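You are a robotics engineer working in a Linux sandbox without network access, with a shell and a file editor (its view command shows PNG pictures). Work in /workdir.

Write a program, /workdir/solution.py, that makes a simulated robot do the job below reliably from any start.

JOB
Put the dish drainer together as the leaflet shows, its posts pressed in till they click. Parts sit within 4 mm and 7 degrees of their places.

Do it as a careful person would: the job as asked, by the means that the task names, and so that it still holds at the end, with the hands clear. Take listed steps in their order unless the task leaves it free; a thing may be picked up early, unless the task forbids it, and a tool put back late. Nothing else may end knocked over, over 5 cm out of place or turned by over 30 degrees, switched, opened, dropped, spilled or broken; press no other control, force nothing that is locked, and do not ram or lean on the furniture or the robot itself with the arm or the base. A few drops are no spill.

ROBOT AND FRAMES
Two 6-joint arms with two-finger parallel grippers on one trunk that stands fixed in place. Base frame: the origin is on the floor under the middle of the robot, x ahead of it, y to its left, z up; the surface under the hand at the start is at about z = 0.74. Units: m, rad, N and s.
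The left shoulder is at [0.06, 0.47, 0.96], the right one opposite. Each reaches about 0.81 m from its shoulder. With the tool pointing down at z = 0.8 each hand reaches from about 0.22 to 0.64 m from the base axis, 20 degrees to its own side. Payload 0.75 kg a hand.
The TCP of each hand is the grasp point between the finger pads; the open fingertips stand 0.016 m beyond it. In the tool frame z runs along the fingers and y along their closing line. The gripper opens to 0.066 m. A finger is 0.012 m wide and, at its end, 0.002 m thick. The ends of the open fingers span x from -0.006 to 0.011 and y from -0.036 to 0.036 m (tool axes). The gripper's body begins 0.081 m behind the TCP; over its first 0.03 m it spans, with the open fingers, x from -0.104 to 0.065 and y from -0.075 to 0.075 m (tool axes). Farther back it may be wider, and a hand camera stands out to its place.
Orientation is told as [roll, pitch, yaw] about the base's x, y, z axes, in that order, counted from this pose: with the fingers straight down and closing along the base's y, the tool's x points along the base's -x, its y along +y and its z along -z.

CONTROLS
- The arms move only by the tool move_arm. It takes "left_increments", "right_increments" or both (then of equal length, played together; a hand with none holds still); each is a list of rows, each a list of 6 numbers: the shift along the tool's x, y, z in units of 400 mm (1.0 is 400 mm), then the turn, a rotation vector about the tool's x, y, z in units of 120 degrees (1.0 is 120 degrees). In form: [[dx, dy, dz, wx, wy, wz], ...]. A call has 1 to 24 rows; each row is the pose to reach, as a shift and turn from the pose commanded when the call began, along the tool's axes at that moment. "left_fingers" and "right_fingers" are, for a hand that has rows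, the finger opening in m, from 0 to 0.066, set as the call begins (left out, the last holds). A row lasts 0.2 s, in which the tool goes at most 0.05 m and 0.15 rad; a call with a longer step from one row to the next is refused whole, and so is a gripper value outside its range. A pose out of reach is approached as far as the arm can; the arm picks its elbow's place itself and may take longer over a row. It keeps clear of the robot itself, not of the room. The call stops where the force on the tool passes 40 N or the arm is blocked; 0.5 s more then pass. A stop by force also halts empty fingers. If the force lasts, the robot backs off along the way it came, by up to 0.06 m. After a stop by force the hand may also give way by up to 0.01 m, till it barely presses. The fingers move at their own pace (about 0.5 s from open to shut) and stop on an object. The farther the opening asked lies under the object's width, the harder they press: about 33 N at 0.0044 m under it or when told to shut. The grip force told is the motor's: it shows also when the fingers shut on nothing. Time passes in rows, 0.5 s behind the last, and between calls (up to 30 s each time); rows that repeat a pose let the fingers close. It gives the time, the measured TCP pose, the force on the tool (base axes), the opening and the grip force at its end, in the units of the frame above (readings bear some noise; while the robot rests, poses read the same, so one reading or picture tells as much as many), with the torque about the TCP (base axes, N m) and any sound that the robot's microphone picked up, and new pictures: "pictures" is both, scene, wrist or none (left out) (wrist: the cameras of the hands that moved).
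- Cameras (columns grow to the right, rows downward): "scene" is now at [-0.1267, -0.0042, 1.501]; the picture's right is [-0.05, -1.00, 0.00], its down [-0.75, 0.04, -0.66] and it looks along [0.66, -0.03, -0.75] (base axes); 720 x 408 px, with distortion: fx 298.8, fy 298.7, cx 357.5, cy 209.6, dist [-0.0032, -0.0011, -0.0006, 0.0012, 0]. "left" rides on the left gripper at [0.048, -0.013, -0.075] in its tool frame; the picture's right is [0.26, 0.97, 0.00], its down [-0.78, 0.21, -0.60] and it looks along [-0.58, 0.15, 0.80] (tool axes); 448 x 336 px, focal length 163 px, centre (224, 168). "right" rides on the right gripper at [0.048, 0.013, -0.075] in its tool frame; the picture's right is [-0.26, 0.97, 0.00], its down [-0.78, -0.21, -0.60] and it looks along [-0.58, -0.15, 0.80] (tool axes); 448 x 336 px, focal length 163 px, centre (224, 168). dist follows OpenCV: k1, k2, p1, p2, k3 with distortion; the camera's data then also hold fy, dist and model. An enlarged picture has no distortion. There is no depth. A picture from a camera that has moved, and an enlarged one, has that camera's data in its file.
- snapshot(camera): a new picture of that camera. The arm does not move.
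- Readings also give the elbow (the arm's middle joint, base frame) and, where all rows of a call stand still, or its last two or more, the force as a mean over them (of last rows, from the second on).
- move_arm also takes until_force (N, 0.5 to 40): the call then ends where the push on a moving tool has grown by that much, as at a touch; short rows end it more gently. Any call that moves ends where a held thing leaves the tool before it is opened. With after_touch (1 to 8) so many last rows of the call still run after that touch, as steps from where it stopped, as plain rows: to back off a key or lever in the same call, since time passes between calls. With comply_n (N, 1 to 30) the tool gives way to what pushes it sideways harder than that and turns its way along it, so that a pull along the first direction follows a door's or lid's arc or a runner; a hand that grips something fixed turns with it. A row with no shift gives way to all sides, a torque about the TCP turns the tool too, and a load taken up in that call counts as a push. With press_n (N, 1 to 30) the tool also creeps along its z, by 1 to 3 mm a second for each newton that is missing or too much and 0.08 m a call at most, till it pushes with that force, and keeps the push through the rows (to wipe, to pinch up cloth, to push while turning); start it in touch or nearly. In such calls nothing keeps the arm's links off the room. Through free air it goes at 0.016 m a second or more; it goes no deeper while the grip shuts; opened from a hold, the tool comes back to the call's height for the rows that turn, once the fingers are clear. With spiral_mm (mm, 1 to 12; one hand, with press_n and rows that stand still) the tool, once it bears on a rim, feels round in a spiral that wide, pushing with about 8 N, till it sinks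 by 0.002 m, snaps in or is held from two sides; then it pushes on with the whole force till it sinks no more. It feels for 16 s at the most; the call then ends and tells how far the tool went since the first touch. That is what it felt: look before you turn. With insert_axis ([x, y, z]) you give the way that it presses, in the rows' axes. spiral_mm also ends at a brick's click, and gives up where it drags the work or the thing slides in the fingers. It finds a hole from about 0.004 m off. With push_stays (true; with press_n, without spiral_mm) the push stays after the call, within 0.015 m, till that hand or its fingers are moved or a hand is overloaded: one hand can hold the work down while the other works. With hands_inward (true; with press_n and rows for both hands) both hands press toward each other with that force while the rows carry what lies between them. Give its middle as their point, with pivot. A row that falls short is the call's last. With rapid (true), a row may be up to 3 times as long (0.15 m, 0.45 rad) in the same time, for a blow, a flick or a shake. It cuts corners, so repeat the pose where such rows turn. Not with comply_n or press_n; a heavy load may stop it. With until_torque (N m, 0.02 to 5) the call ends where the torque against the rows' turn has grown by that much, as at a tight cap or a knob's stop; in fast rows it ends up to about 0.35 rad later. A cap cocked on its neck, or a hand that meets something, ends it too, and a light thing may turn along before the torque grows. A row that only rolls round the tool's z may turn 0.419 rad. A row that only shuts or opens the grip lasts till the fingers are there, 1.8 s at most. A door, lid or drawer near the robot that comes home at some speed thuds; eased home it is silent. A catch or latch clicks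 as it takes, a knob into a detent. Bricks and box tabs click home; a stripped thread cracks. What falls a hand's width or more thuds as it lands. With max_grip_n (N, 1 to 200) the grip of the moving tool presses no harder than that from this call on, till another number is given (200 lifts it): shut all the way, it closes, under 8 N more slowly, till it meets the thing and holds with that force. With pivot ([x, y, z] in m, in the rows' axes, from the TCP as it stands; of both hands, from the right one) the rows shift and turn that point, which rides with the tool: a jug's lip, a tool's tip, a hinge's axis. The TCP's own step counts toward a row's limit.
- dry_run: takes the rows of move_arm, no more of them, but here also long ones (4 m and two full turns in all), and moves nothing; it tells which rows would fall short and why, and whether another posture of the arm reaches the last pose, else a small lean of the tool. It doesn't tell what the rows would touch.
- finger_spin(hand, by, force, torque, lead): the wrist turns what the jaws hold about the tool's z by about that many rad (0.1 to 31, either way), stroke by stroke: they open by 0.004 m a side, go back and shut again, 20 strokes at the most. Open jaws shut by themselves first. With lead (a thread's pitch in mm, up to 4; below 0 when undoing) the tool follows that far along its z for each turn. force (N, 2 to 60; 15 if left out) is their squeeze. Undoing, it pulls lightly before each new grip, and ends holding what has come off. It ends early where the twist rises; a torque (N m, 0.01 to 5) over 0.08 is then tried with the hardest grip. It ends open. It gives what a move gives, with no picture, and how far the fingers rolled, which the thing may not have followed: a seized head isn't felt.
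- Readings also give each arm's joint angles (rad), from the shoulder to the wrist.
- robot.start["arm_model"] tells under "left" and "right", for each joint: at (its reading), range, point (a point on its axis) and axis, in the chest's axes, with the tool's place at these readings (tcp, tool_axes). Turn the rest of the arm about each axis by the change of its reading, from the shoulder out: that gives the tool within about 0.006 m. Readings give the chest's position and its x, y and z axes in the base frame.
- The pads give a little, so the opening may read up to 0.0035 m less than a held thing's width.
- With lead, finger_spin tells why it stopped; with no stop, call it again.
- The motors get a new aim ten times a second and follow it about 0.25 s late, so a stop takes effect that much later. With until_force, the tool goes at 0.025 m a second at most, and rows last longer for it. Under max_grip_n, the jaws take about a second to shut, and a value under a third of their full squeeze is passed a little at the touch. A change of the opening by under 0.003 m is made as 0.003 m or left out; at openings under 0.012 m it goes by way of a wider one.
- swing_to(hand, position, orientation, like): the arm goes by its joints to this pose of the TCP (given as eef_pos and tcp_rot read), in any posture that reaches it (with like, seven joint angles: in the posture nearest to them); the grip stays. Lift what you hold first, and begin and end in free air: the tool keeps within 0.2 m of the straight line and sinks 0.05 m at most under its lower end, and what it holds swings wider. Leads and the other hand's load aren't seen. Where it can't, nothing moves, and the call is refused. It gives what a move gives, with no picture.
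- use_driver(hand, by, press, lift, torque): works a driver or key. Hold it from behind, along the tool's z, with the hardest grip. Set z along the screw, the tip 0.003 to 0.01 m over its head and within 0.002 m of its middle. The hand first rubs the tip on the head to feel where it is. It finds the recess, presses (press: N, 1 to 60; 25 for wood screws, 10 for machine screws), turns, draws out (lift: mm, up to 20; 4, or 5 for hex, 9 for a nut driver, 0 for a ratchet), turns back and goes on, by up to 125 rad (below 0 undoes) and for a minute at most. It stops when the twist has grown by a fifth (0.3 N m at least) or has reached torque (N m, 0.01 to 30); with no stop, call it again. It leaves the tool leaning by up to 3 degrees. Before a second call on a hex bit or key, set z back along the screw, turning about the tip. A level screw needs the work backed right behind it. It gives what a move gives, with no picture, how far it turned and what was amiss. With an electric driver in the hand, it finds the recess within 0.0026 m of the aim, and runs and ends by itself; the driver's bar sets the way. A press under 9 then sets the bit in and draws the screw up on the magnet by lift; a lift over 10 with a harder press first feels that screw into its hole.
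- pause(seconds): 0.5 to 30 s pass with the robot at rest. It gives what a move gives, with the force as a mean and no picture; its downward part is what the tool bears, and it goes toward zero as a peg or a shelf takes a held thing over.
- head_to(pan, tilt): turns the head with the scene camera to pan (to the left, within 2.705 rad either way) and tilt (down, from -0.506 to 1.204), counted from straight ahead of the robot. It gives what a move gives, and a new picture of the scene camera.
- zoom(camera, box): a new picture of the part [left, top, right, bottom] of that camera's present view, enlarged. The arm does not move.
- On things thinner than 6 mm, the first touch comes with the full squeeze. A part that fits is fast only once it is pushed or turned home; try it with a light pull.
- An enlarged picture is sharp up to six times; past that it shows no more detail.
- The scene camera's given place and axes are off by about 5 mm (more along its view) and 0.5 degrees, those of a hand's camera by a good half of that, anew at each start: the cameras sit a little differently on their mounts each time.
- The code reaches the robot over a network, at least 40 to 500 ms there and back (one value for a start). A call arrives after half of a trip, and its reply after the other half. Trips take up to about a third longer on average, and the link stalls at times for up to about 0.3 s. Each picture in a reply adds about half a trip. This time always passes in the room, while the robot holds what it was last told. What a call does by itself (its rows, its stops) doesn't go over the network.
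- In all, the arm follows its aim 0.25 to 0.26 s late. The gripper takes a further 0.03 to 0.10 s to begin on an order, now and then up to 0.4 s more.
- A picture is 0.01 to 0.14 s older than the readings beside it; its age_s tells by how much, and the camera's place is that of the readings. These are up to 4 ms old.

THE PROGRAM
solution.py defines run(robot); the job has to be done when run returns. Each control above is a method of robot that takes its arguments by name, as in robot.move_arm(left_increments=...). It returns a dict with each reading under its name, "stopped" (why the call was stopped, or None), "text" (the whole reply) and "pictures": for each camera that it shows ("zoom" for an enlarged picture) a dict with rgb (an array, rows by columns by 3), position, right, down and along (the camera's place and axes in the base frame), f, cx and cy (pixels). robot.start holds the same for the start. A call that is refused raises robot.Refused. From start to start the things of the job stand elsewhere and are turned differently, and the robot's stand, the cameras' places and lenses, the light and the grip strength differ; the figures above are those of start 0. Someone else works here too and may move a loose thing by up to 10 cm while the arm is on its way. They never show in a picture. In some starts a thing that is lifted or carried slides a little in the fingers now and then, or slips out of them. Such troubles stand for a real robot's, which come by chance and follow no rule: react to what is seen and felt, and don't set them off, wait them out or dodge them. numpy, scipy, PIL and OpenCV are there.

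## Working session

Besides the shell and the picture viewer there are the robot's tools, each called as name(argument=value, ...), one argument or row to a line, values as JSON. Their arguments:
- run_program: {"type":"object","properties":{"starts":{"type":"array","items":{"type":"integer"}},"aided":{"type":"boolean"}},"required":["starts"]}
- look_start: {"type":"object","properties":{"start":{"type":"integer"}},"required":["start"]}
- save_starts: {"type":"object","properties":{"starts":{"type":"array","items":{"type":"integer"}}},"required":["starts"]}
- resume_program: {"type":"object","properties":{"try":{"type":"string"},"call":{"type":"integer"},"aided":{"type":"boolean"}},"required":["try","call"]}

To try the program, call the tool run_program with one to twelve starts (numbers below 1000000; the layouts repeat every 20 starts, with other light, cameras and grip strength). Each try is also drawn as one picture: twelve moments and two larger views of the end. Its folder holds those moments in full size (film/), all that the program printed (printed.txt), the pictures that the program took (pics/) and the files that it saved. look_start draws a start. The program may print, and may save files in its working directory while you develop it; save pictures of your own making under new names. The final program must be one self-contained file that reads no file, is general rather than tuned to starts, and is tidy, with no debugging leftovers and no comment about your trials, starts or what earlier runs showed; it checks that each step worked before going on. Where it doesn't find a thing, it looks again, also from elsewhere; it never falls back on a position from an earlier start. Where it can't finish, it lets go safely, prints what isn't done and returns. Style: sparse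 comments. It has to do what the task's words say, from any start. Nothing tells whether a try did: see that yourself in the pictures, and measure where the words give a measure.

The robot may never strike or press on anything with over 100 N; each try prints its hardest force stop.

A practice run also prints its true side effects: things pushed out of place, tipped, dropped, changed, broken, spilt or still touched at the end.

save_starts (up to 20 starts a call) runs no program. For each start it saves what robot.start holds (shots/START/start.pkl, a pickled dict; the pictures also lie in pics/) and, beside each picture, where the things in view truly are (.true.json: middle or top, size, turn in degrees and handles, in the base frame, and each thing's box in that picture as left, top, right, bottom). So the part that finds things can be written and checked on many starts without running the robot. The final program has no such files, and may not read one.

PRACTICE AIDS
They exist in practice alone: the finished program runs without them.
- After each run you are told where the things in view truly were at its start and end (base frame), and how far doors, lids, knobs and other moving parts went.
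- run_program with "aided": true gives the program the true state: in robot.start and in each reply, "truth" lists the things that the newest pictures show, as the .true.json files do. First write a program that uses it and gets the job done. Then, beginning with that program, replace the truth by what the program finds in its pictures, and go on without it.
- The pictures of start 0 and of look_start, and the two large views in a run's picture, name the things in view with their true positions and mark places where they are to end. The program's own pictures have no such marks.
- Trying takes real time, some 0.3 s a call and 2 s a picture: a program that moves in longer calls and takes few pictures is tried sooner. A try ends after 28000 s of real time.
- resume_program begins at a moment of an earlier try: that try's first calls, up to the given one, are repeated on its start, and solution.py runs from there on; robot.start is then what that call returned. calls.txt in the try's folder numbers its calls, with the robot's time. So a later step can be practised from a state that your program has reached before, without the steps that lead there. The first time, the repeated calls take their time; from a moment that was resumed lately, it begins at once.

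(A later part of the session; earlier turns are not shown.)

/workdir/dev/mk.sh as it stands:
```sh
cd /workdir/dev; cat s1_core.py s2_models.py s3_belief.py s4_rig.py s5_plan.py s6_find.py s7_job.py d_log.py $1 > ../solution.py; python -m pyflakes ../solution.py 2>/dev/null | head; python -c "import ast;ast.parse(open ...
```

```bash
cd /workdir/dev; sed -n 1,300p s7_job.py
```

```text
# ---------------------------------------------------------------- handling parts

class Handler(Finder):
    def views_of(self, arm, near, wide):
        return [self.zoom(arm.name, near, 0.012), self.zoom("scene", wide)]

    def grip_play(self, part, shift_mm, turn_deg):
        """A covariance for a held part that moves about the pads, by amounts along the tool's axes."""
        L = np.eye(6)
        L[:3, 3:] = np.cross(np.eye(3), self.foot(part) - part.grasp.pad).T
        return L @ np.diag(spread_of(shift_mm, turn_deg) ** 2) @ L.T

    def foot(self, part):
        return self.belief.value[part.name][:3, 3]

    def tool_for(self, part, seat, turn, height):
        return (along if seat.host else raised)(self.seat_pose(seat), height) @ turn @ inv(self.belief.value[part.name])

    def standing(self, part, seat):
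        """How far the part is off the seat: sideways at its foot, in height, and in tilt."""
        D = inv(self.seat_pose(seat)) @ self.where(part)
        ends = part.shape.hull[part.shape.hull[:, 2] < 4 * MM] if part.shape.folds < 4 else np.zeros((1, 3))
        side = min(norm((apply(D, ends) - apply(turn, ends))[:, :2]).max() for turn in part.shape.turns)
        return side, D[2, 3], tilt_of(D)

    def sits(self, part, seat, height=0.004):
        return (np.array(self.standing(part, seat)) < (0.004, height, 6.5 * DEG)).all()

    def level(self, host):
        """A seated host that a part has tipped falls back."""
        if host and host.seat:
            T = self.belief.value[host.name]
            self.belief.value[host.name] = flat(*T[:2, 3], host.seat.pose[2, 3], yaw_of(T))

    def follow_host(self, views, host):
        if host:
            self.level(host)
            slacks = [self.play(host, (0.5, 0.5, 0.1), (0, 0, 0.2)), self.play(host, (4, 4, 0.1), (0, 0, 2))]
            if host.seat:
                slacks.insert(1, self.play(host, 1, (3, 3, 1), np.zeros(3)))
            if not self.observe(views, host, *slacks):
                raise Trouble("the %s has been moved" % host.name, host)

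    def approach(self, arm, part, grasp, hold):
        """Hovers before the part and measures it; False if it stands elsewhere than planned."""
        planned, host = self.hull(part), part.holder
        hover = along(self.where(part) @ hold, -BACK)
        self.travel(arm, hover, 0.066 if Room(self, arm).clearance(hover, 0.066) > 0.012 else max(grasp.opening, 0.03), beside=part)
        views = self.views_of(arm, planned, np.vstack([planned, self.hull(host)]) if host else planned)
        self.follow_host(views[1:], host)
        if not self.observe(views, part, self.play(part, 1, 1), self.play(part, 5, 5)):
            raise Trouble("the %s is not where it was" % part.name, part)
        return norm(self.hull(part) - planned).max() < 0.012

    def withdraw(self, arm, grasp):
        self.relax(arm)
        self.grip(arm, grasp.opening, 3)
        self.anchor(arm)
        self.glide(arm, along(arm.pose, -BACK), grasp.pad, 0.02, 0.006)

    def take_hold(self, arm, part, grasp, hold):
        T, pad = self.where(part) @ hold, frame(grasp.pad)
        self.grip(arm, grasp.opening, 2)
        if self.glide(arm, along(T, -0.025), grasp.pad) or norm(arm.force) < 12:
            self.glide(arm, raised(T, 0.005 * grasp.touches), grasp.pad, 0.009, 0.002)
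            if grasp.touches:
                self.sink(arm, T, grasp.pad)
        miss = arm.miss(T, grasp.pad)
        if norm(miss[:3]) < 5 * MM:
            self.grip(arm, 0.0, 5)
        note("  grip %.1f" % (arm.width / MM), miss[:3] / MM, miss[3:] / DEG)  # DEV
        if not max(grasp.width - 4.5 * MM, 0.8 * MM) < arm.width < grasp.width + 3 * MM:
            self.withdraw(arm, grasp)
            raise Trouble("the hand did not get hold of the %s" % part.name, part)
        off = untwist(inv(arm.pose @ pad) @ T @ pad) * (1, 0, 1, 0, 1, 0)
        self.put(part, arm.pose @ pad @ twist(off) @ inv(hold @ pad), np.zeros(6), arm)
        part.grasp = grasp
        self.belief.loosen(part.name, self.grip_play(part, (1.2, 0.5, 1.2), 2.0))

    def release(self, part, seat):
        """Lets go of a part that is borne by the seat."""
        arm = part.holder
        self.put(part, self.seated(part, seat) if self.sits(part, seat, 0.008) else self.where(part), spread_of(1.5, 1.5), seat.host)
        part.seat = seat if seat.host else None
        self.withdraw(arm, part.grasp)
        if not self.confirm(part, arm) or (part.seat and not self.sits(part, seat, 0.008)):
            raise Trouble("the %s is not seen in its place" % part.name, part)
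        note("PLACED", part.name, np.array(self.standing(part, seat)) / (MM, MM, DEG))  # DEV

    def comes_along(self, arm, seat):
        """Whether the seat's host has been lifted off the table."""
        host, saved, before = seat.host, self.belief.snapshot(), self.seat_pose(seat)
        views = self.views_of(arm, apply(before, corners(mm(-70, -70, 0), mm(70, 70, 25))), self.hull(host))
        seen = self.observe(views, host, self.play(host, (2, 2, 6), (2, 2, 1), seat.pose[:3, 3]))
        moved = gap(before, self.seat_pose(seat))
        note("  host moved", moved[:3] / MM, moved[3:] / DEG)  # DEV
        self.belief.restore(saved)
        return not seen or moved[2] > 4.5 * MM

    def draw_out(self, part):
        """Lifts the part out of its seat in short steps, and puts it back if it binds there."""
        arm, seat, foot = part.holder, part.seat, self.foot(part)
        self.relax(arm)
        start, axis = arm.pose, self.seat_pose(seat)[:3, 2]
        drag, checks = 5.5, [0.012, seat.depth + 0.006]
        for _ in range(20 + int(seat.depth / 0.002)):
            miss = arm.miss(start, foot)
            height = -miss[:3] @ axis
            note("  draw h %.1f" % (height / MM), miss[:2] / MM, miss[3:] / DEG, arm.force, arm.lead * 1e3)  # DEV
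            if height > checks[0] or (-arm.force[2] > drag and height > 0.005):
                if self.comes_along(arm, seat):
                    break
                drag, checks = max(drag, 1 - arm.force[2]), [h for h in checks if h > height]
                if not checks:
                    part.seat = None
                    return
            wish = 0.6 * miss
            wish[:3] += axis * (0.6 * height + 0.004)
            if self.nudge(arm, arm.step_for(wish, foot), 2):
                break
        self.sink(arm, start, foot)
        self.release(part, seat)
        raise Trouble("the %s binds in its seat" % part.name, part)

    def look_at_seat(self, part, seat):
        arm = part.holder
        near = np.vstack([self.hull(part), apply(self.seat_pose(seat), corners(mm(-45, -55, 15), mm(45, 55, 15)))])
        views = self.views_of(arm, near, near) + [self.zoom(self.other(arm).name, near)]
        self.follow_host(views, seat.host)
        if not self.observe(views, part, self.grip_play(part, (0.5, 0.2, 0.5), 1.0), self.grip_play(part, (4, 0.5, 4), (5, 8, 5)),
                            self.grip_play(part, (6, 0.5, 6), (12, 20, 8))):
            raise Trouble("the %s is not seen in the hand" % part.name, part)
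        note("  standing", np.array(self.standing(part, seat)) / (MM, MM, DEG))  # DEV

    def examine(self, part):
        """Finds how a held part lies in the fingers, trying its turns about their closing line."""
        arm, held, pad = part.holder, self.belief.value[part.name], frame(part.grasp.pad)
        around = apply(arm.pose, part.grasp.pad + corners(-0.08 * np.ones(3), 0.08 * np.ones(3)))
        views, fits = self.views_of(arm, around, around), []
        for lean in np.arange(-80, 81, 20) * DEG:
            self.belief.value[part.name] = pad @ twist(np.r_[0, 0, 0, lean * EY]) @ inv(pad) @ held
            fit = self.match(views, part, self.grip_play(part, (6, 0.5, 6), (6, 9, 6)), 3000)
            fits.append((fit.support * (fit.count > 20) - 0.03 * abs(lean), self.belief.value[part.name], fit))
        note("  examine", ["%.2f" % f[0] for f in fits])  # DEV
        support, self.belief.value[part.name], fit = max(fits, key=lambda f: f[0])
        if support < part.shape.trust:
            self.belief.value[part.name] = held
            raise Trouble("the %s is not seen in the hand" % part.name, part)
        fit.accept()

    def feed(self, part, seat, turn):
        """Lowers the part onto its seat's mouth, steering its foot; True once it has sunk in."""
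        arm, borne = part.holder, 0
        span = 0.0 if part.shape.folds > 2 else norm(part.shape.feet[:, :2]).max()
        steer = spread_of(0.3, (4, 4, 0.3 * MM / max(span, 0.003) / DEG))
        for k in range(30):
            foot = self.foot(part)
            miss = arm.miss(self.tool_for(part, seat, turn, seat.depth), foot)
            over, off, bears = -miss[2], norm(miss[:2]) + span * abs(miss[5]), arm.force[2] > 4.5
            note("  feed over %.1f off %.1f" % (over / MM, off / MM), miss[:2] / MM, miss[3:] / DEG, arm.force, arm.lead * 1e3)  # DEV
            if over < -0.0045:
                return True
            borne += bears
            if borne > 9:
                break
            if bears and borne == 3:
                self.look_at_seat(part, seat)
                continue
            step = (1.0 if bears else 0.45) * arm.step_for(miss * (1, 1, 0, 1, 1, 1), foot, steer * (1, 1, 20, 1, 1, 1), (2e-3, 1e-5, 1e-5, 0.02, 0.02, 0.02))
            if not bears and (over < 0 or off < 1.2 * MM + 0.25 * over + 0.1 * MM * k):
                step += arm.step_for(np.r_[-1.5 * MM * EZ, 0, 0, 0], foot)
            if self.nudge(arm, step, 2):
                break
        return False

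    def sink(self, arm, T, point, short=-0.003):
        """Lowers the tool's `point` till it is borne, which should be with the tool at T, or is only `short` above."""
        self.relax(arm)
        for _ in range(int(norm(arm.miss(T, point)[:3]) / 0.005) + 8):
            miss = arm.miss(T, point)
            note("  sink h %.1f" % (-miss[2] / MM), miss[:2] / MM, miss[3:] / DEG, arm.force)  # DEV
            if arm.force[2] > (4.5 if -miss[2] < 0.004 else 9) or -miss[2] < short:
                break
            wish = 0.4 * miss
            wish[2] = np.clip(0.6 * miss[2], -0.008, -0.002)
            if self.nudge(arm, arm.step_for(wish, point), 2):
                break

    def press(self, arm, point, clicks):
        """Pushes the tool's `point` straight down till a further click is heard or the fingers slide."""
        top = start = apply(arm.pose, point)
        for _ in range(16):
            here = apply(arm.pose, point)
            note("  press", (here - top) / MM, arm.force, arm.lead * 1e3)  # DEV
            if self.clicks > clicks or arm.force[2] > 33 or start[2] - here[2] > 0.004 or norm(here - top) > 0.008:
                break
            if arm.force[2] < 4:
                start = here
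            sideways = 0.4 * arm.force[:2] * (arm.force[2] > 4) - 600 * (here - top)[:2]
            if self.push(arm, point, np.r_[sideways, -4]):
                break
        return self.clicks > clicks

    def insert(self, part, seat, turn, click):
        """Puts the held part into the seat; a post is pressed home if `click`, and else left loose."""
        arm, clicks = part.holder, self.clicks
        self.travel(arm, self.tool_for(part, seat, turn, seat.depth + 0.018), beside=seat.host)
        for _ in range(4):
            self.look_at_seat(part, seat)
            T = self.tool_for(part, seat, turn, seat.depth + 0.008)
            if norm(gap(arm.pose, T)[3:]) > 10 * DEG:
                raise Trouble("the %s has turned in the fingers" % part.name)
            self.glide(arm, T, self.foot(part), 0.008, 0.002)
            if not seat.depth:
                break
            if self.feed(part, seat, turn):
                self.look_at_seat(part, seat)
                if self.sits(part, seat, seat.depth - 0.003):
                    break
            self.relax(arm)
            self.glide(arm, raised(arm.pose, 0.014), self.foot(part))
        else:
            raise Trouble("the %s does not go in" % part.name, part)
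        self.level(seat.host)
        seated = self.tool_for(part, seat, turn, 0.0)
        if click:
            self.sink(arm, seated, self.foot(part), 0.002)
            self.press(arm, self.foot(part), clicks)
        elif part.shape.pokes and seat.host:
            self.glide(arm, raised(seated, 0.005), self.foot(part), 0.003, 0.002)
        else:
            self.sink(arm, seated, self.foot(part))
        part.clicked = self.clicks > clicks
        self.release(part, seat)

    def poke(self, post):
        """Presses a post that stands loose in its socket home from above."""
        arms, shape, clicks = list(self.arms.values()), post.shape, self.clicks
        access = Access(arms, Room(self, None, [post]), shape, shape.pokes, self.where(post), 0.01)
        while True:
            a, f, s = np.unravel_index(access.cost.argmin(), access.cost.shape)
            if np.isinf(access.cost[a, f, s]):
                raise Trouble("no hand reaches the head of the %s" % post.name)
            if access.checked(f, s):
                break
        arm, grasp, hold = arms[a], shape.pokes[f], shape.turns[s] @ shape.pokes[f].pose
        note("POKE", post.name, arm.name, access.cost[a, f, s], f)  # DEV
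        self.park(self.other(arm))
        if self.approach(arm, post, grasp, hold):
            T = self.where(post) @ hold
            self.grip(arm, grasp.opening, 5)
            self.glide(arm, raised(T, 0.007), grasp.pad, 0.012, 0.0015)
            self.sink(arm, T, grasp.pad)
            post.clicked = self.press(arm, grasp.pad, clicks)
            self.relax(arm)
            self.glide(arm, along(raised(arm.pose, 0.01), -0.03), grasp.pad, 0.015, 0.006)


# ---------------------------------------------------------------- the job

class Job(Handler):
    def __init__(self, robot):
        super().__init__(robot)
        self.base = self.add("base", Base())
        self.hoop_board, self.post_board = self.add("hoop board", HoopBoard()), self.add("post board", PostBoard())
        self.cup, self.dish = self.add("cutlery cup", Cup()), self.add("sponge dish", Dish())
        self.racks = {}
        hoops = self.stock("hoop", Hoop(), [Seat(self.hoop_board, *p, 10, 26) for p in HoopBoard.HOOPS])
        dividers = self.stock("divider", Divider(), [Seat(self.post_board, *p, 10, 17) for p in PostBoard.DIVIDERS])
        posts = self.stock("post", Post(), [Seat(self.post_board, *p, 12, 16) for p in PostBoard.POSTS])
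        self.steps = [
            (hoops, [Seat(self.base, *p, Base.FLOOR, 18) for p in Base.HOOPS]),
            ([self.dish], [Seat(self.base, *Base.PEGS, Base.FLOOR, 12)]),
            ([self.cup], [Seat(self.base, *Base.WELL, Base.FLOOR, 14)]),
            (dividers, [Seat(self.cup, 0, y, 4, 76) for y in Cup.SLOTS]),
            (posts, [Seat(self.base, *p, 11, 13) for p in Base.POSTS])]
        self.places = {part: seats for parts, seats in self.steps for part in parts}

    def add(self, name, shape):
        thing = Thing(name, shape)
        self.belief.put(name, np.eye(4), np.zeros(6))
        self.things.append(thing)
        return thing

    def stock(self, name, shape, seats):
        parts = [self.add("%s %d" % (name, k + 1), shape) for k in range(len(seats))]
        for part, seat in zip(parts, seats):
            part.holder, part.seat, self.racks[part] = seat.host, seat, seats
            self.belief.put(part.name, seat.pose, spread_of((0.7, 0.7, 0.3), 1.0))
        return parts

    def survey(self):
        arms = list(self.arms.values())
        for arm in arms:
            self.anchor(arm)
        self.send({arm: arm.rows(self.joint_line(arm, arm.q, arm.joints(self.parking(arm))[0])) for arm in arms}, width=0.066)
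        self.scene = View(self.take(self.robot.head_to(pan=0.0, tilt=0.95))["pictures"]["scene"])
        views = self.overview()
```

```bash
cd /workdir/dev; sed -n 300,560p s7_job.py
```

```text
        views = self.overview()
        for thing in (self.base, self.cup, self.post_board, self.dish, self.hoop_board):
            self.locate(thing, views)
        self.earlier = views + [self.scene]
        for thing in self.things:
            thing.first = self.hull(thing) if thing.known else None

    def fence(self):
        """Keeps the hands off the wall on the left and off the leaflet behind the base."""
        left = self.arms["left"]
        left.wall = max(left.wall, self.hull(self.hoop_board)[:, 1].max() + 0.07)
        far, y = self.hull(self.base)[:, 0].max() + 0.015, self.where(self.base)[1, 3]
        self.keep_out = [solid([(far + d + 0.42 * z, y + s, TABLE + z) for d in (0, 0.3) for s in (-0.2, 0.35) for z in (0, 0.28)])]

    def calibrate(self, arm):
        """Learns the arm's joint offsets from pictures of the base taken in different postures."""
        fingers = False
        for k, (yaw, lean, side) in enumerate(((0, 0, 0), (-60, 25, 0), (60, 20, -50), (0, 25, 40))):
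            fingers = fingers or self.calibrate_fingers(arm)
            base = self.where(self.base)
            way = base[:3, 3] - arm.chain.shoulder
            out = np.arctan2(way[1], way[0])
            tip = out + side * DEG * arm.out
            R = rot(lean * DEG * np.array([np.sin(tip), -np.cos(tip), 0])) @ rot((out + yaw * DEG * arm.out) * EZ) @ DOWN
            gaze = R @ unit((-0.33, 0, 1))
            height = 0.19 if k == 0 else 0.15
            T = frame(base[:3, 3] + gaze * (height + 0.05) / gaze[2] - R @ arm.mount[:3, 3], R)
            T[2, 3] = TABLE + height
            while np.isinf(arm.comfort(T)[1]) and norm(T[:2, 3] - arm.chain.shoulder[:2]) > 0.3:
                T[:2, 3] -= 0.01 * unit(T[:2, 3] - arm.chain.shoulder[:2])
            while Room(self, arm).clearance(T, 0.066) < 0.035 and T[2, 3] < 1.0:
                T = raised(T, 0.01)
            if np.isfinite(arm.comfort(T)[1]):
                self.travel(arm, T, margin=0.035)
                if not self.observe([self.zoom(arm.name, self.hull(self.base))], self.base, self.play(self.base, (0.2, 0.2, 0), 0)):
                    raise Trouble("the base has been moved", self.base)
        arm.calibrated = True
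        self.park(arm)

    def park(self, arm):
        """Takes the hand aside, to where its camera sees the base from the side."""
        x, y, z = self.where(self.base)[:3, 3]
        T = self.aimed(arm, np.array([min(x - 0.08, 0.38), np.clip(y + arm.out * 0.36, -0.42, 0.42), 1.03]), np.array([x, y, z + 0.03]))
        self.go(arm, self.parking(arm) if T is None else T)

    def vacant(self, part, seats):
        return [s for s in seats if not any(t.seat is s for t in self.things if t is not part)]

    def done(self, part):
        return part.known and part.seat in self.places[part] and (part.clicked if part.shape.pokes else self.sits(part, part.seat))

    def levels(self, part, P):
        """The height of the free surface, of the table or the post board, over each of the table's points P; zero where there is none."""
        view, room = self.zoom("scene", P, 0.0), Room(self, None, [part])

        def colours(points):
            return view.logs()[tuple(view.project(points).clip(0, (view.w - 1, view.h - 1)).astype(int).T[::-1])]

        def depth(body):
            return (body[:, :3] @ (P + 5 * MM * EZ).T + body[:, 3:]).max(0)
        tint = colours(P) - np.median(colours(apply(self.where(self.base), frame_edges(176, 121, 0)[:, :3])), 0)
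        screened = hidden(view.pose[:3, 3], P - 0.004 * EX, [Trunk.plate] + placed(self.where(part), [part.shape.envelope]))
        bare = screened | ((tint.mean(1) > -0.55) & (np.ptp(tint, axis=1) < 0.25))
        level = TABLE * (bare & (np.min([depth(body) for body in room.flats], 0) > 0.002))
        level[depth(*placed(self.where(self.post_board), self.post_board.shape.flats)) < 0] = TABLE + 0.01
        return level * (cKDTree(room.cloud[room.cloud[:, 2] < TABLE + 0.12, :2]).query(P[:, :2])[0] > 0.005)

    def spots(self, part, ways):
        """Open places for the part in each of these ways of lying, turned every way: near the middle and near the part."""
        if not ways:
            return []
        grid = np.insert(np.mgrid[0.19:0.64:0.005, -0.56:0.56:0.005], 2, TABLE, 0).transpose(1, 2, 0)
        P = grid.reshape(-1, 3)
        level, spots = self.levels(part, P), []
        central = np.max([norm(P - arm.chain.shoulder) for arm in self.arms.values()], 0)
        for way in ways:
            rest, period = part.shape.resting(rot(np.array(way) * DEG), 0.0)
            for yaw in yaw_of(self.where(self.base)) + np.arange(0, period - 0.1, np.pi / 4):
                T, patch = flat(0, 0, 0, yaw) @ rest, np.zeros((41, 41), np.uint8)
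                cv2.fillConvexPoly(patch, cv2.convexHull(np.round(20 + apply(T, part.shape.hull)[:, 1::-1] / 0.005).astype(np.int32)), 1)
                patch, plane = cv2.dilate(patch, np.ones((3, 3), np.uint8)), level.reshape(grid.shape[:2])
                low, high = (op(plane, patch, borderValue=0).ravel() for op in (cv2.erode, cv2.dilate))
                free = (low > 0) & (low == high)
                for order in (central, central, norm(P - self.where(part)[:3, 3])):
                    if free.any():
                        k = np.where(free, order, np.inf).argmin()
                        spots.append(Seat(None, *(np.r_[P[k, :2], level[k]] + T[:3, 3]) / MM, 0, T[:3, :3]))
                        free &= norm(P - P[k]) > 0.04
        return spots

    def stages(self, part, lying=False):
        """Where the part can stand, or also lie, for a while."""
        seats = self.vacant(part, self.racks.get(part, []) + (self.places[part] if part.shape.pokes else []))
        return seats + self.spots(part, ([] if part in self.racks else [(0, 0, 0)]) + (part.shape.falls if lying else []))

    def next_move(self, part, seat):
        move = self.plan(part, [seat])
        for lying, dear in ((False, 2.5), (True, 14)):
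            if move.cost > dear:
                move = self.plan(part, [seat], self.stages(part, lying))
        return move

    def fetch(self, parts, seat):
        for part in parts:
            move = self.next_move(part, seat)
            if move.arm:
                break
        else:
            raise Trouble("no hand can bring the %s to its place" % part.name)
        arm, shape, clicks = move.arm, part.shape, self.clicks
        grasp = shape.grasps[move.grasp]
        hold = move.start @ grasp.pose
        note("FETCH", part.name, arm.name, "%.2f lean %.0f" % (move.cost, np.arccos(-(self.where(part) @ hold)[2, 2]) / DEG), grasp.pose[:3, 3] / MM)  # DEV
        self.park(self.other(arm))
        if not self.approach(arm, part, grasp, hold) or self.done(part):
            return
        try:
            self.take_hold(arm, part, grasp, hold)
            if shape.pokes and self.clicks > clicks:
                part.clicked = True
                return self.release(part, part.seat)
            if part.seat:
                self.draw_out(part)
        except Trouble:
            self.rating(arm, shape)[move.grasp] += 0.5
            raise
        self.glide(arm, raised(arm.pose, 0.012), self.foot(part), 0.012, 0.004)

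    def deliver(self, part, move, seat=None):
        """Puts the held part into its seat, or somewhere to be gripped anew."""
        note("DELIVER", part.name, "%.2f" % move.cost, move.stop is seat)  # DEV
        if not move.arm:
            raise Trouble("the %s cannot be brought to its place" % part.name, part)
        self.park(self.other(move.arm))
        self.insert(part, move.stop, move.turn, click=bool(part.shape.pokes) and move.stop is seat and not part.grasp.touches)

    def put_by(self, part):
        move = self.plan(part, self.stages(part))
        self.deliver(part, move if move.arm else self.plan(part, self.stages(part, lying=True)))

    def advance(self, parts, seats):
        """One move towards filling the step's farthest open seat."""
        for part in filter(None, map(self.held, self.arms.values())):
            if part not in parts:
                return self.put_by(part)
        source = self.seat_pose(self.racks.get(parts[0], seats)[0])[:3, 3]
        shoulder = min((arm.chain.shoulder for arm in self.arms.values()), key=lambda p: norm(p - source))
        seat = max((s for s in seats if not any(p.seat is s and self.done(p) for p in parts)),
                   key=lambda s: norm(self.seat_pose(s)[:3, 3] - shoulder))
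        todo = sorted((p for p in parts if not self.done(p)),
                      key=lambda p: (not isinstance(p.holder, Arm), p.seat is not seat, norm(self.where(p)[:3, 3] - self.where(self.base)[:3, 3])))
        part = todo[0]
        if isinstance(part.holder, Arm):
            self.deliver(part, self.next_move(part, seat), seat)
        elif part.shape.pokes and part.seat is seat and self.sits(part, seat, 0.006):
            self.poke(part)
        else:
            self.fetch(todo[:1] if part.seat is seat else todo, seat)

    def recover(self, thing):
        """Finds a thing again: where it was, in a seat nearby, or anywhere on the table."""
        if thing.known and (self.confirm(thing) or self.look_closer(thing)):
            return
        last = self.where(thing)
        seats = [seat for seat in self.vacant(thing, self.racks.get(thing, []) + self.places.get(thing, [])) if seat.host.known]
        for seat in seats:
            if norm(self.seat_pose(seat)[:2, 3] - last[:2, 3]) < 0.015:
                self.put(thing, self.seat_pose(seat), spread_of((1, 1, 3), 2), seat.host)
                thing.seat = seat
                if self.confirm(thing) or self.look_closer(thing):
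                    return
        self.put(thing, last, spread_of(5, 5))
        thing.known, thing.clicked, thing.seat = False, False, None
        self.search(thing)
        for seat in seats:
            if self.sits(thing, seat, 0.008):
                self.put(thing, self.seated(thing, seat), spread_of(1.5, 1.5), seat.host)
                thing.seat = seat
                self.confirm(thing)
        note("FOUND", thing.name, self.hull(thing).mean(0) / MM, "tilt %.0f" % (tilt_of(self.where(thing)) / DEG), bool(thing.seat))  # DEV

    def regroup(self, doubted):
        """Takes the hands aside and checks the doubted things and all that stands free."""
        for arm in self.arms.values():
            self.go(arm, self.parking(arm), 0.04)
        for thing in self.things:
            if thing.holder is None or thing in doubted:
                self.examine(thing) if isinstance(thing.holder, Arm) else self.recover(thing)

    def assemble(self):
        if not self.base.known:  # DEV
            self.survey()
        doubted, troubles, most, checked = [t for t in self.things if not t.known], 0, 0, False
        for _ in range(120):
            try:
                if doubted:
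                    self.regroup(doubted)
                    doubted = []
                if not self.keep_out:
                    self.fence()
                for arm in self.arms.values():
                    if not arm.calibrated:
                        self.calibrate(arm)
                done = [part for part in self.places if self.done(part)]
                if len(done) > most:
                    troubles, most = 0, len(done)
                if len(done) < len(self.places):
                    checkpoint(self)  # DEV
                    checked = False
                    self.advance(*next(step for step in self.steps if not all(part in done for part in step[0])))
                elif checked:
                    return
                else:
                    doubted, checked = done, True
            except Trouble as trouble:
                note("TROUBLE", trouble)  # DEV
                doubted, troubles = doubted + [trouble.thing], troubles + 1
                if troubles > 6:
                    raise
        raise Trouble("the job takes too many moves")

    def set_down(self, part):
        """Leaves a held part in a free place, or else lowers it till it is borne."""
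        arm = part.holder
        try:
            self.put_by(part)
        except Trouble:
            if part.holder is arm:
                self.sink(arm, raised(arm.pose, TABLE - self.hull(part)[:, 2].min()), self.foot(part))
                self.lose(part)
                self.withdraw(arm, part.grasp)

    def stand_down(self):
        for arm in self.arms.values():
            try:
                if self.held(arm):
                    self.set_down(self.held(arm))
                self.go(arm, self.parking(arm), 0.04)
            except (Trouble, self.robot.Refused) as trouble:
                print("The %s hand stays where it is: %s." % (arm.name, trouble))

    def work(self):
        try:
            self.assemble()
        except (Trouble, self.robot.Refused) as trouble:
            print("Stopped: %s." % trouble)
        self.stand_down()
        left = [part.name for part in self.places if not self.done(part)]
        print("Not done: %s." % ", ".join(left) if left else "The dish drainer is put together.")


def run(robot):
    Job(robot).work()
```

```bash
cd /workdir/dev; mkdir -p old/v35; cp s?_*.py old/v35/; cat ed.py; cat b2.py; cat k4.py; cat nn.py
```

```text
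def sub(f,a,b):
    f='/workdir/dev/'+f; s=open(f).read(); assert s.count(a)==1,(f,a,s.count(a)); open(f,'w').write(s.replace(a,b))
def between(f,a,b,new):
    f='/workdir/dev/'+f; s=open(f).read(); i=s.index(a); j=s.index(b,i) if b else len(s); open(f,'w').write(s[:i]+new+s[j:])
# offline planner check from true layouts
from off import *
import json
import off
def setup(n):
    st=pickle.load(open(f'/workdir/shots/{n}/start.pkl','rb')); j=Job(Fake(st))
    tr={}
    for f in glob.glob(f'/workdir/shots/{n}/pics/*.true.json'):
        d=json.load(open(f)); d=d if isinstance(d,list) else d.get('things',d.get('truth'))
        for t in d: tr[(t['name'],tuple(t['centre']))]=t
    N=lambda s:[t for t in tr.values() if s in t['name']]
    z=np.zeros(6)
    j.put(j.base,tp(N('drainer')[0]),z); j.put(j.cup,tp(N('cutlery')[0]),z); j.put(j.dish,tp(N('sponge')[0]),z)
    h=N('plate hoop'); c=np.mean([t['centre'] for t in h],0); j.put(j.hoop_board,flat(c[0],c[1],.74,h[0]['yaw']*DEG),z)
    d=N('divider'); c=np.mean([t['centre'] for t in d],0); j.put(j.post_board,flat(c[0],c[1],.74,d[0]['yaw']*DEG)@frame(mm(88,47,0)),z)
    for t in j.things: t.known=True
    for a in j.arms.values(): a.q=a.joints(frame(np.array(j.PARK)*(1,a.out,1),DOWN))[0]
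    j.fence()
    return j
out=[]
def lean(T): return np.arccos(-T[2,2])/DEG
class J(Job):
    def follow(s,arm,path,**k):
        arm.q=path[-1]
        if k.get('width') is not None: arm.width=k['width']
    def anchor(s,arm): pass
    def watch(s,t): pass
    def overview(s): s.scene.camera='scene'; return [s.scene]*3
    def zoom(s,*a): s.scene.camera='scene'; return s.scene
    def observe(s,*a,**k): return True
    def take_hold(s,arm,part,g,hold):
        T=s.where(part)@hold; arm.q=arm.joints(T)[0]; arm.width=g.width
        s.put(part,s.where(part),np.zeros(6),arm); part.grasp=g
        out.append(' '+part.name[0]+':'+arm.name[0].upper()+'%.0f'%lean(T)+('w' if g.width<.004 and part in(s.cup,s.dish) else ''))
    def draw_out(s,part):
        arm=part.holder; arm.q=arm.joints(raised(arm.pose,part.seat.depth+.006))[0]; part.seat=None
    def glide(s,arm,T,*a): arm.q=arm.joints(T)[0]; return True
    def sink(s,arm,T,*a): arm.q=arm.joints(T)[0]
    def feed(s,part,seat,turn): part.holder.q=part.holder.joints(s.tool_for(part,seat,turn,seat.depth-.005))[0]; return True
    def grip(s,arm,w,rows=0): arm.width=w
    def press(s,arm,p,c):
        if s.held(arm) and POKE: return False
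        if not s.held(arm): out.append('!'+arm.name[0].upper()+'%.0f'%lean(arm.pose))
        s.clicks+=1; return True
    def release(s,part,seat):
        if seat not in s.places[part] or part.shape.pokes and not part.clicked and not POKE: out.append('>'+(seat.host.name[0] if seat.host else str(seat.pose[:2,3])))
        Job.release(s,part,seat)
def quiet(*a):
    NOTES.append(' '.join(map(str,a)))
    if a[0]=='TROUBLE': out.append(' ?'+str(a[1]))
off.note=quiet
POKE='p' in sys.argv
if __name__=='__main__':
  for n in [int(a) for a in sys.argv[1:] if a.isdigit()]:
    j=setup(n); j.__class__=J; out.clear(); t=time.time()
    try: j.assemble()
    except Trouble as e: out.append(' !!'+str(e))
    print(n,''.join(out),'%.0fs'%(time.time()-t),flush=True)
  if 'v' in sys.argv: print('\n'.join(NOTES))
from off import *
import off
def state(run,i):
    fs=[int(f.split('_')[-1][:-4]) for f in glob.glob(folder(run)+'/state_*.pkl')]; k=max(f for f in fs if f<=i)
    class U(off._U):
        def find_class(s,m,n): return globals()[n] if n in globals() and m not in('numpy','builtins','copyreg') and not m.startswith('numpy') else super().find_class(m,n)
    g=U(open(folder(run)+'/state_%d.pkl'%k,'rb')).load(); g.by={t.name:t for t in g.things}
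    for t in g.things: t.shape=next((u.shape for u in g.things if type(u.shape) is type(t.shape) and getattr(u.shape,'new',0)),None) or type(t.shape)(); t.shape.new=1
    for a in g.arms.values(): a.ratings={}
    L=load(run); j=max(n for n in range(k+2) if 'scene' in L[n][2].get('pictures',{}) or L[n][0]=='zoom' and L[n][1]['camera']=='scene')
    g.zoom=lambda *a:g.view('scene',L[j][2]['pictures'].get('zoom') or L[j][2]['pictures']['scene'])
    return g
def why(g,part):
    arms=list(g.arms.values()); sh=part.shape; room=Room(g,None,[part]); T=g.where(part)
    A=Access(arms,room,sh,sh.grasps,T,0.02); own=np.array([g.rating(a,sh) for a in arms]); free=A.cost+own[:,:,None]
    print(part.name,'at',g.hull(part).mean(0),'z axis',T[:3,2],'reachable',np.isfinite(free).any(0).sum())
    rows=[]
    for f,s in zip(*np.nonzero(np.isfinite(free).any(0))):
        A.checked(f,s); t=A.tools[f,s]; G=sh.grasps[f]
        rows.append((-room.clearance(t,G.opening),f,s,free[:,f,s],(A.cost+own[:,:,None])[:,f,s],np.arccos(-t[2,2])/DEG))
    for r in sorted(rows,key=lambda r:r[0])[:5]: print('   clear %.1f'%(-r[0]/MM),*r[1:5],'lean %.0f'%r[5])
if __name__=='__main__':
    for a in sys.argv[1:]:
        r,s,i,name=a.split(':'); g=state(r+':'+s,int(i)); why(g,g.by[name])
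import sys,re,glob
sys.path.insert(0,'/workdir/dev')
def folder(r):
    a,_,b=r.partition(':'); return sorted(glob.glob('/workdir/runs/%s_start%s'%(a,b or '*')))[0]
lo=int(sys.argv[2]) if len(sys.argv)>2 else 0; hi=int(sys.argv[3]) if len(sys.argv)>3 else 10**9
for l in open(folder(sys.argv[1])+'/notes.txt'):
    m=re.match(r'\s*(\d+) ',l)
    if m and not lo<=int(m.group(1))<=hi or ' route ' in l and 'short 0.0' in l: continue
    l=re.sub(r'\[[^\]\[a-z]*\]',lambda m:'['+' '.join('%.1f'%float(x) for x in m.group(0)[1:-1].split())+']' if ',' not in m.group(0) and ':' not in m.group(0) and ' cand ' not in l else m.group(0),l)
    print(re.sub(r' +',' ',l).strip().replace("'",""))
```

```bash
cd /workdir/dev; sh mk.sh; cat off.py; (time python b2.py 0 1 2 3 4 5 6 7 8 9 > /tmp/b2_old_a.txt) 2>&1 | grep real & (python b2.py 10 11 12 13 14 15 16 17 18 19 > /tmp/b2_old_b.txt); wait; cat /tmp/b2_old_a.txt /tmp/b2_old_b.txt
```

```text
# offline helpers: exec the program parts into one namespace
import pickle,glob,sys,numpy as np,cv2,time
from u import folder,load,pics,save,tile,draw,indexed
src=''.join(open('/workdir/dev/'+f).read() for f in ('s1_core.py','s2_models.py','s3_belief.py','s4_rig.py','s5_plan.py','s6_find.py','s7_job.py','d_log.py'))
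open('/tmp/prog.py','w').write(src); exec(compile(src,'/tmp/prog.py','exec'),globals())
np.set_printoptions(precision=2,suppress=True,linewidth=200)
class Fake:
    def __init__(s,start): s.start=start
def replay(L,upto=None,job=None):
    """job with the logged belief at each call; views by call index"""
    g=job or Job(Fake(L[0][2])); out={}; by={t.name:t for t in g.things}; by.update(g.arms)
    for i,(n,k,r,v) in enumerate(L):
        if upto is not None and i>upto: break
        if 'left_eef_pos' in r: g.take(r)
        if v:
            g.belief.value.update(v[0])
            for name,(h,kn) in v[1].items(): by[name].holder=by.get(h); by[name].known=kn
        if 'scene' in r.get('pictures',{}): g.scene=View(r['pictures']['scene'])
        for c,p in r.get('pictures',{}).items():
            out[i if i else c]=g.view(k['camera'] if c=='zoom' else c,p)
    return g,out
def overlay(g,view,things,s=2):
    view.pose=g.eye(view.camera); S=[]
    for t in things:
        T=inv(view.pose)@g.where(t); S.append(Sight(view,t.shape.visible,lambda x,T=T:T,g.blockers(view,[t])))
    return draw(S,np.zeros(1),s)
def bright(v,s=1):
    im=v.rgb.astype(float); im=255*(im/np.percentile(im,99.5)).clip(0,1)**0.65
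    return cv2.resize(im.astype(np.uint8),None,fx=s,fy=s,interpolation=cv2.INTER_CUBIC)
def gba(fits,keys,iters=4,reach=2,prior=2.):
    for it in range(iters):
        H=np.eye(len(keys))/prior**2; g=np.zeros(len(keys)); back=[]
        for f in fits:
            f.refine((reach,reach))
            As=[];Bs=[];ds=[];ws=[]
            for s in f.seen():
                A=(s.jacobian(f.x,f.sigma)*s.normal[:,:,None]).sum(1)
                T=s.place(f.x); eye=inv(T)[:3,3]; idx=s.E[:,11].astype(int)
                B=np.zeros((len(A),len(keys)))
                for j,k in enumerate(keys):
                    G[k]+=1e-3; E=s.raw(eye); G[k]-=1e-3
                    B[:,j]=((s.view.pixels(apply(T,E[idx,:3]))-s.uv)*s.normal).sum(1)/1e-3
                d,c=s.offsets(reach); As.append(A);Bs.append(B);ds.append(d);ws.append(c/(1+(d/(.4*reach))**2)**2)
            if not As: continue
            A,B,d,w=np.vstack(As),np.vstack(Bs),np.concatenate(ds),np.concatenate(ws)
            Haa=np.linalg.inv(A.T@(A*w[:,None])+np.eye(A.shape[1])); Hab=A.T@(B*w[:,None])
            back.append((f,Haa@Hab))
            H+=B.T@(B*w[:,None])-Hab.T@Haa@Hab; g+=B.T@(w*d)-Hab.T@Haa@(A.T@(w*d)-f.x/np.where(f.sigma>0,f.sigma,1))
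        dz=np.linalg.solve(H,g)
        for f,M in back: f.x=f.x-(M@dz)*f.sigma
        for k,z in zip(keys,dz): G[k]+=z
    sd=np.sqrt(np.diag(np.linalg.inv(H)))
    print(' '.join('%s=%.2f(%.2f)'%(k,G[k],s) for k,s in zip(keys,sd)),'support',np.array([f.support for f in fits]))
def multi(views,shape,T0,sig,others=(),vs=(0.7,0.25)):
    def vis(eye):
        E=indexed(shape.edges)(eye)
        return E if isinstance(shape,Hoop) else E[~hidden(eye,E[:,:3],shape.solids)]
    S=[]
    for k,v in enumerate(views):
        s=Sight(v,vis,lambda x,k=k,v=v:inv(nudged(v.pose,x[6+6*k:12+6*k]))@nudged(T0,x[:6]),placed(inv(v.pose),list(v.solids)+list(others)))
        s.raw=shape.edges; S.append(s)
    f=Fit(S,np.r_[sig,np.concatenate([spread_of(*vs) if v.camera!='scene' else spread_of(.5,.05) for v in views])])
    f.T=lambda: nudged(T0,f.x[:6])
    return f
def tp(t): return flat(*t['centre'][:2],t['foot_top_z'][0],t['yaw']*DEG)
def at_call(run,idx,_c={}):
    """job (belief as updated after the looks) and view at an absolute call index; handles resumed runs"""
    d=folder(run)
    if _c.get('run')!=run: _c.update(run=run,L=load(run))
    L=_c['L']; f=sorted(glob.glob(d+'/state_*.pkl'),key=lambda s:int(s.split('_')[-1][:-4]))
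    o=int(f[0].split('_')[-1][:-4]) if 'arm_model' not in L[0][2] or L[0][2].get('clock',0)>0 else 0
    i=idx-o; g,V=replay([('x',{},{},None)]+L[1:],i,_U(open(f[0],'rb')).load()) if o else replay(L,i)
    j=next((k for k in range(i+1,len(L)) if L[k][0]!='zoom'),len(L)-1); g.belief.value.update(L[j][3][0])
    g.by={t.name:t for t in g.things}; g.by.update(g.arms)
    for name,(h,kn) in L[j][3][1].items(): g.by[name].holder=g.by.get(h); g.by[name].known=kn
    v=V.get(i)
    if v: v.pose=g.eye(v.camera)
    return g,v
real	1m13.303s
0  h:L10 h:L30 h:L10 h:L10 h:L10 h:L10 s:R6w c:R12 d:R20 d:R10 p:R40>b p:L40 p:R40>b p:L40 p:R40 p:R25 7s
1  h:L10 h:L30 h:L30 h:L30 h:L10 h:L10 s:R0w c:R0 d:R0 d:R0 p:R20>b p:L25 p:R40 p:R20 p:R5 7s
2  h:L10 h:L30 h:L30 h:L10 h:L10 h:L10 s:R0w c:R0 d:R0 d:R0 p:R50 p:R30 p:R15 p:R0 6s
3  h:L10 h:L30 h:L30 h:L30 h:L10 h:L10 s:R0w c:R0 d:R0 d:R0 p:R45 p:R25 p:R5 p:R0 7s
4  h:L10 h:L30 h:L30 h:L30 h:L30 h:L30 s:R0w c:R0 d:R10 d:R0 p:R35>b p:L40 p:R50 p:R35 p:R20 8s
5  h:L10 h:L10 h:L10 h:L10 h:L10 h:L30 s:R12w c:R12 d:R20 d:R10 p:R25>b p:L30 p:R25>b p:L30 p:R40 p:R25 7s
6  h:L10 h:L30 h:L30 h:L30 h:L10 h:L10 s:R0w c:R0 d:R0 d:R0 p:R50 p:R30 p:R10 p:R0 7s
7  h:L30 h:L30 h:L10 h:L10 h:L10 h:L10 s:R0w>[ 0.24 -0.04] s:L0w c:R12>[ 0.25 -0.1 ] c:L12 d:L30 d:L30 p:L45 p:R35 p:R15 p:R0 10s
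8  h:L10 h:L30 h:L30 h:L10 h:L10 h:L10 s:R0w c:R0 d:R0 d:R0 p:R20>b p:L25 p:R35 p:R20 p:R10 7s
9  h:L30 h:L30 h:L30 h:L30 h:L30 h:L10 s:R18w c:R24 d:R50 d:R30 p:R35 p:R20 p:R5 p:R0 6s
10  h:L30 h:L30 h:L30 h:L10 h:L10 h:L10 s:R6w c:R0 d:R20 d:R10 p:R40>b p:L50 p:R60 p:R40 p:R25 6s
11  h:L10 h:L30 h:L30 h:L30 h:L30 h:L30 s:R0w c:R0 d:R0 d:R0 p:R45 p:R30 p:R15 p:R0 7s
12  h:L10 h:L30 h:L30 h:L30 h:L30 h:L10 s:R0w c:R0 d:R0 d:R0 p:R25>b p:L30 p:R40 p:R25 p:R10 8s
13  h:L10 h:L30 h:L30 h:L30 h:L30 h:L10 s:R0w c:R0 d:R0 d:R0 p:R20>b p:L30 p:R40 p:R20 p:R5 8s
14  h:L10 h:L30 h:L30 h:L10 h:L10 h:L10 s:R6w c:R0 d:R0 d:R0 p:R20>b p:L30 p:R40 p:R20 p:R5 7s
15  h:L10 h:L30 h:L30 h:L30 h:L30 h:L30 s:R0w c:R0 d:R10 d:R0 p:R35>b p:L40 p:R50 p:R35 p:R20 9s
16  h:L10 h:L30 h:L10 h:L10 h:L10 h:L10 s:R6w c:R0 d:R10 d:R0 p:R15>b p:L25 p:R50 p:R30 p:R15 7s
17  h:L10 h:L30 h:L30 h:L10 h:L10 h:L10 s:R0w c:R0 d:R0 d:R0 p:R20>b p:L30 p:R40 p:R20 p:R5 7s
18  h:L10 h:L30 h:L30 h:L30 h:L30 h:L10 s:R6w c:R0 d:R0 d:R0 p:R50 p:R30 p:R10 p:R0 7s
19  h:L10 h:L30 h:L30 h:L10 h:L10 h:L10 s:R0w c:R0 d:R10 d:R0 p:R30>b p:L40 p:R50 p:R35 p:R20 7s
```

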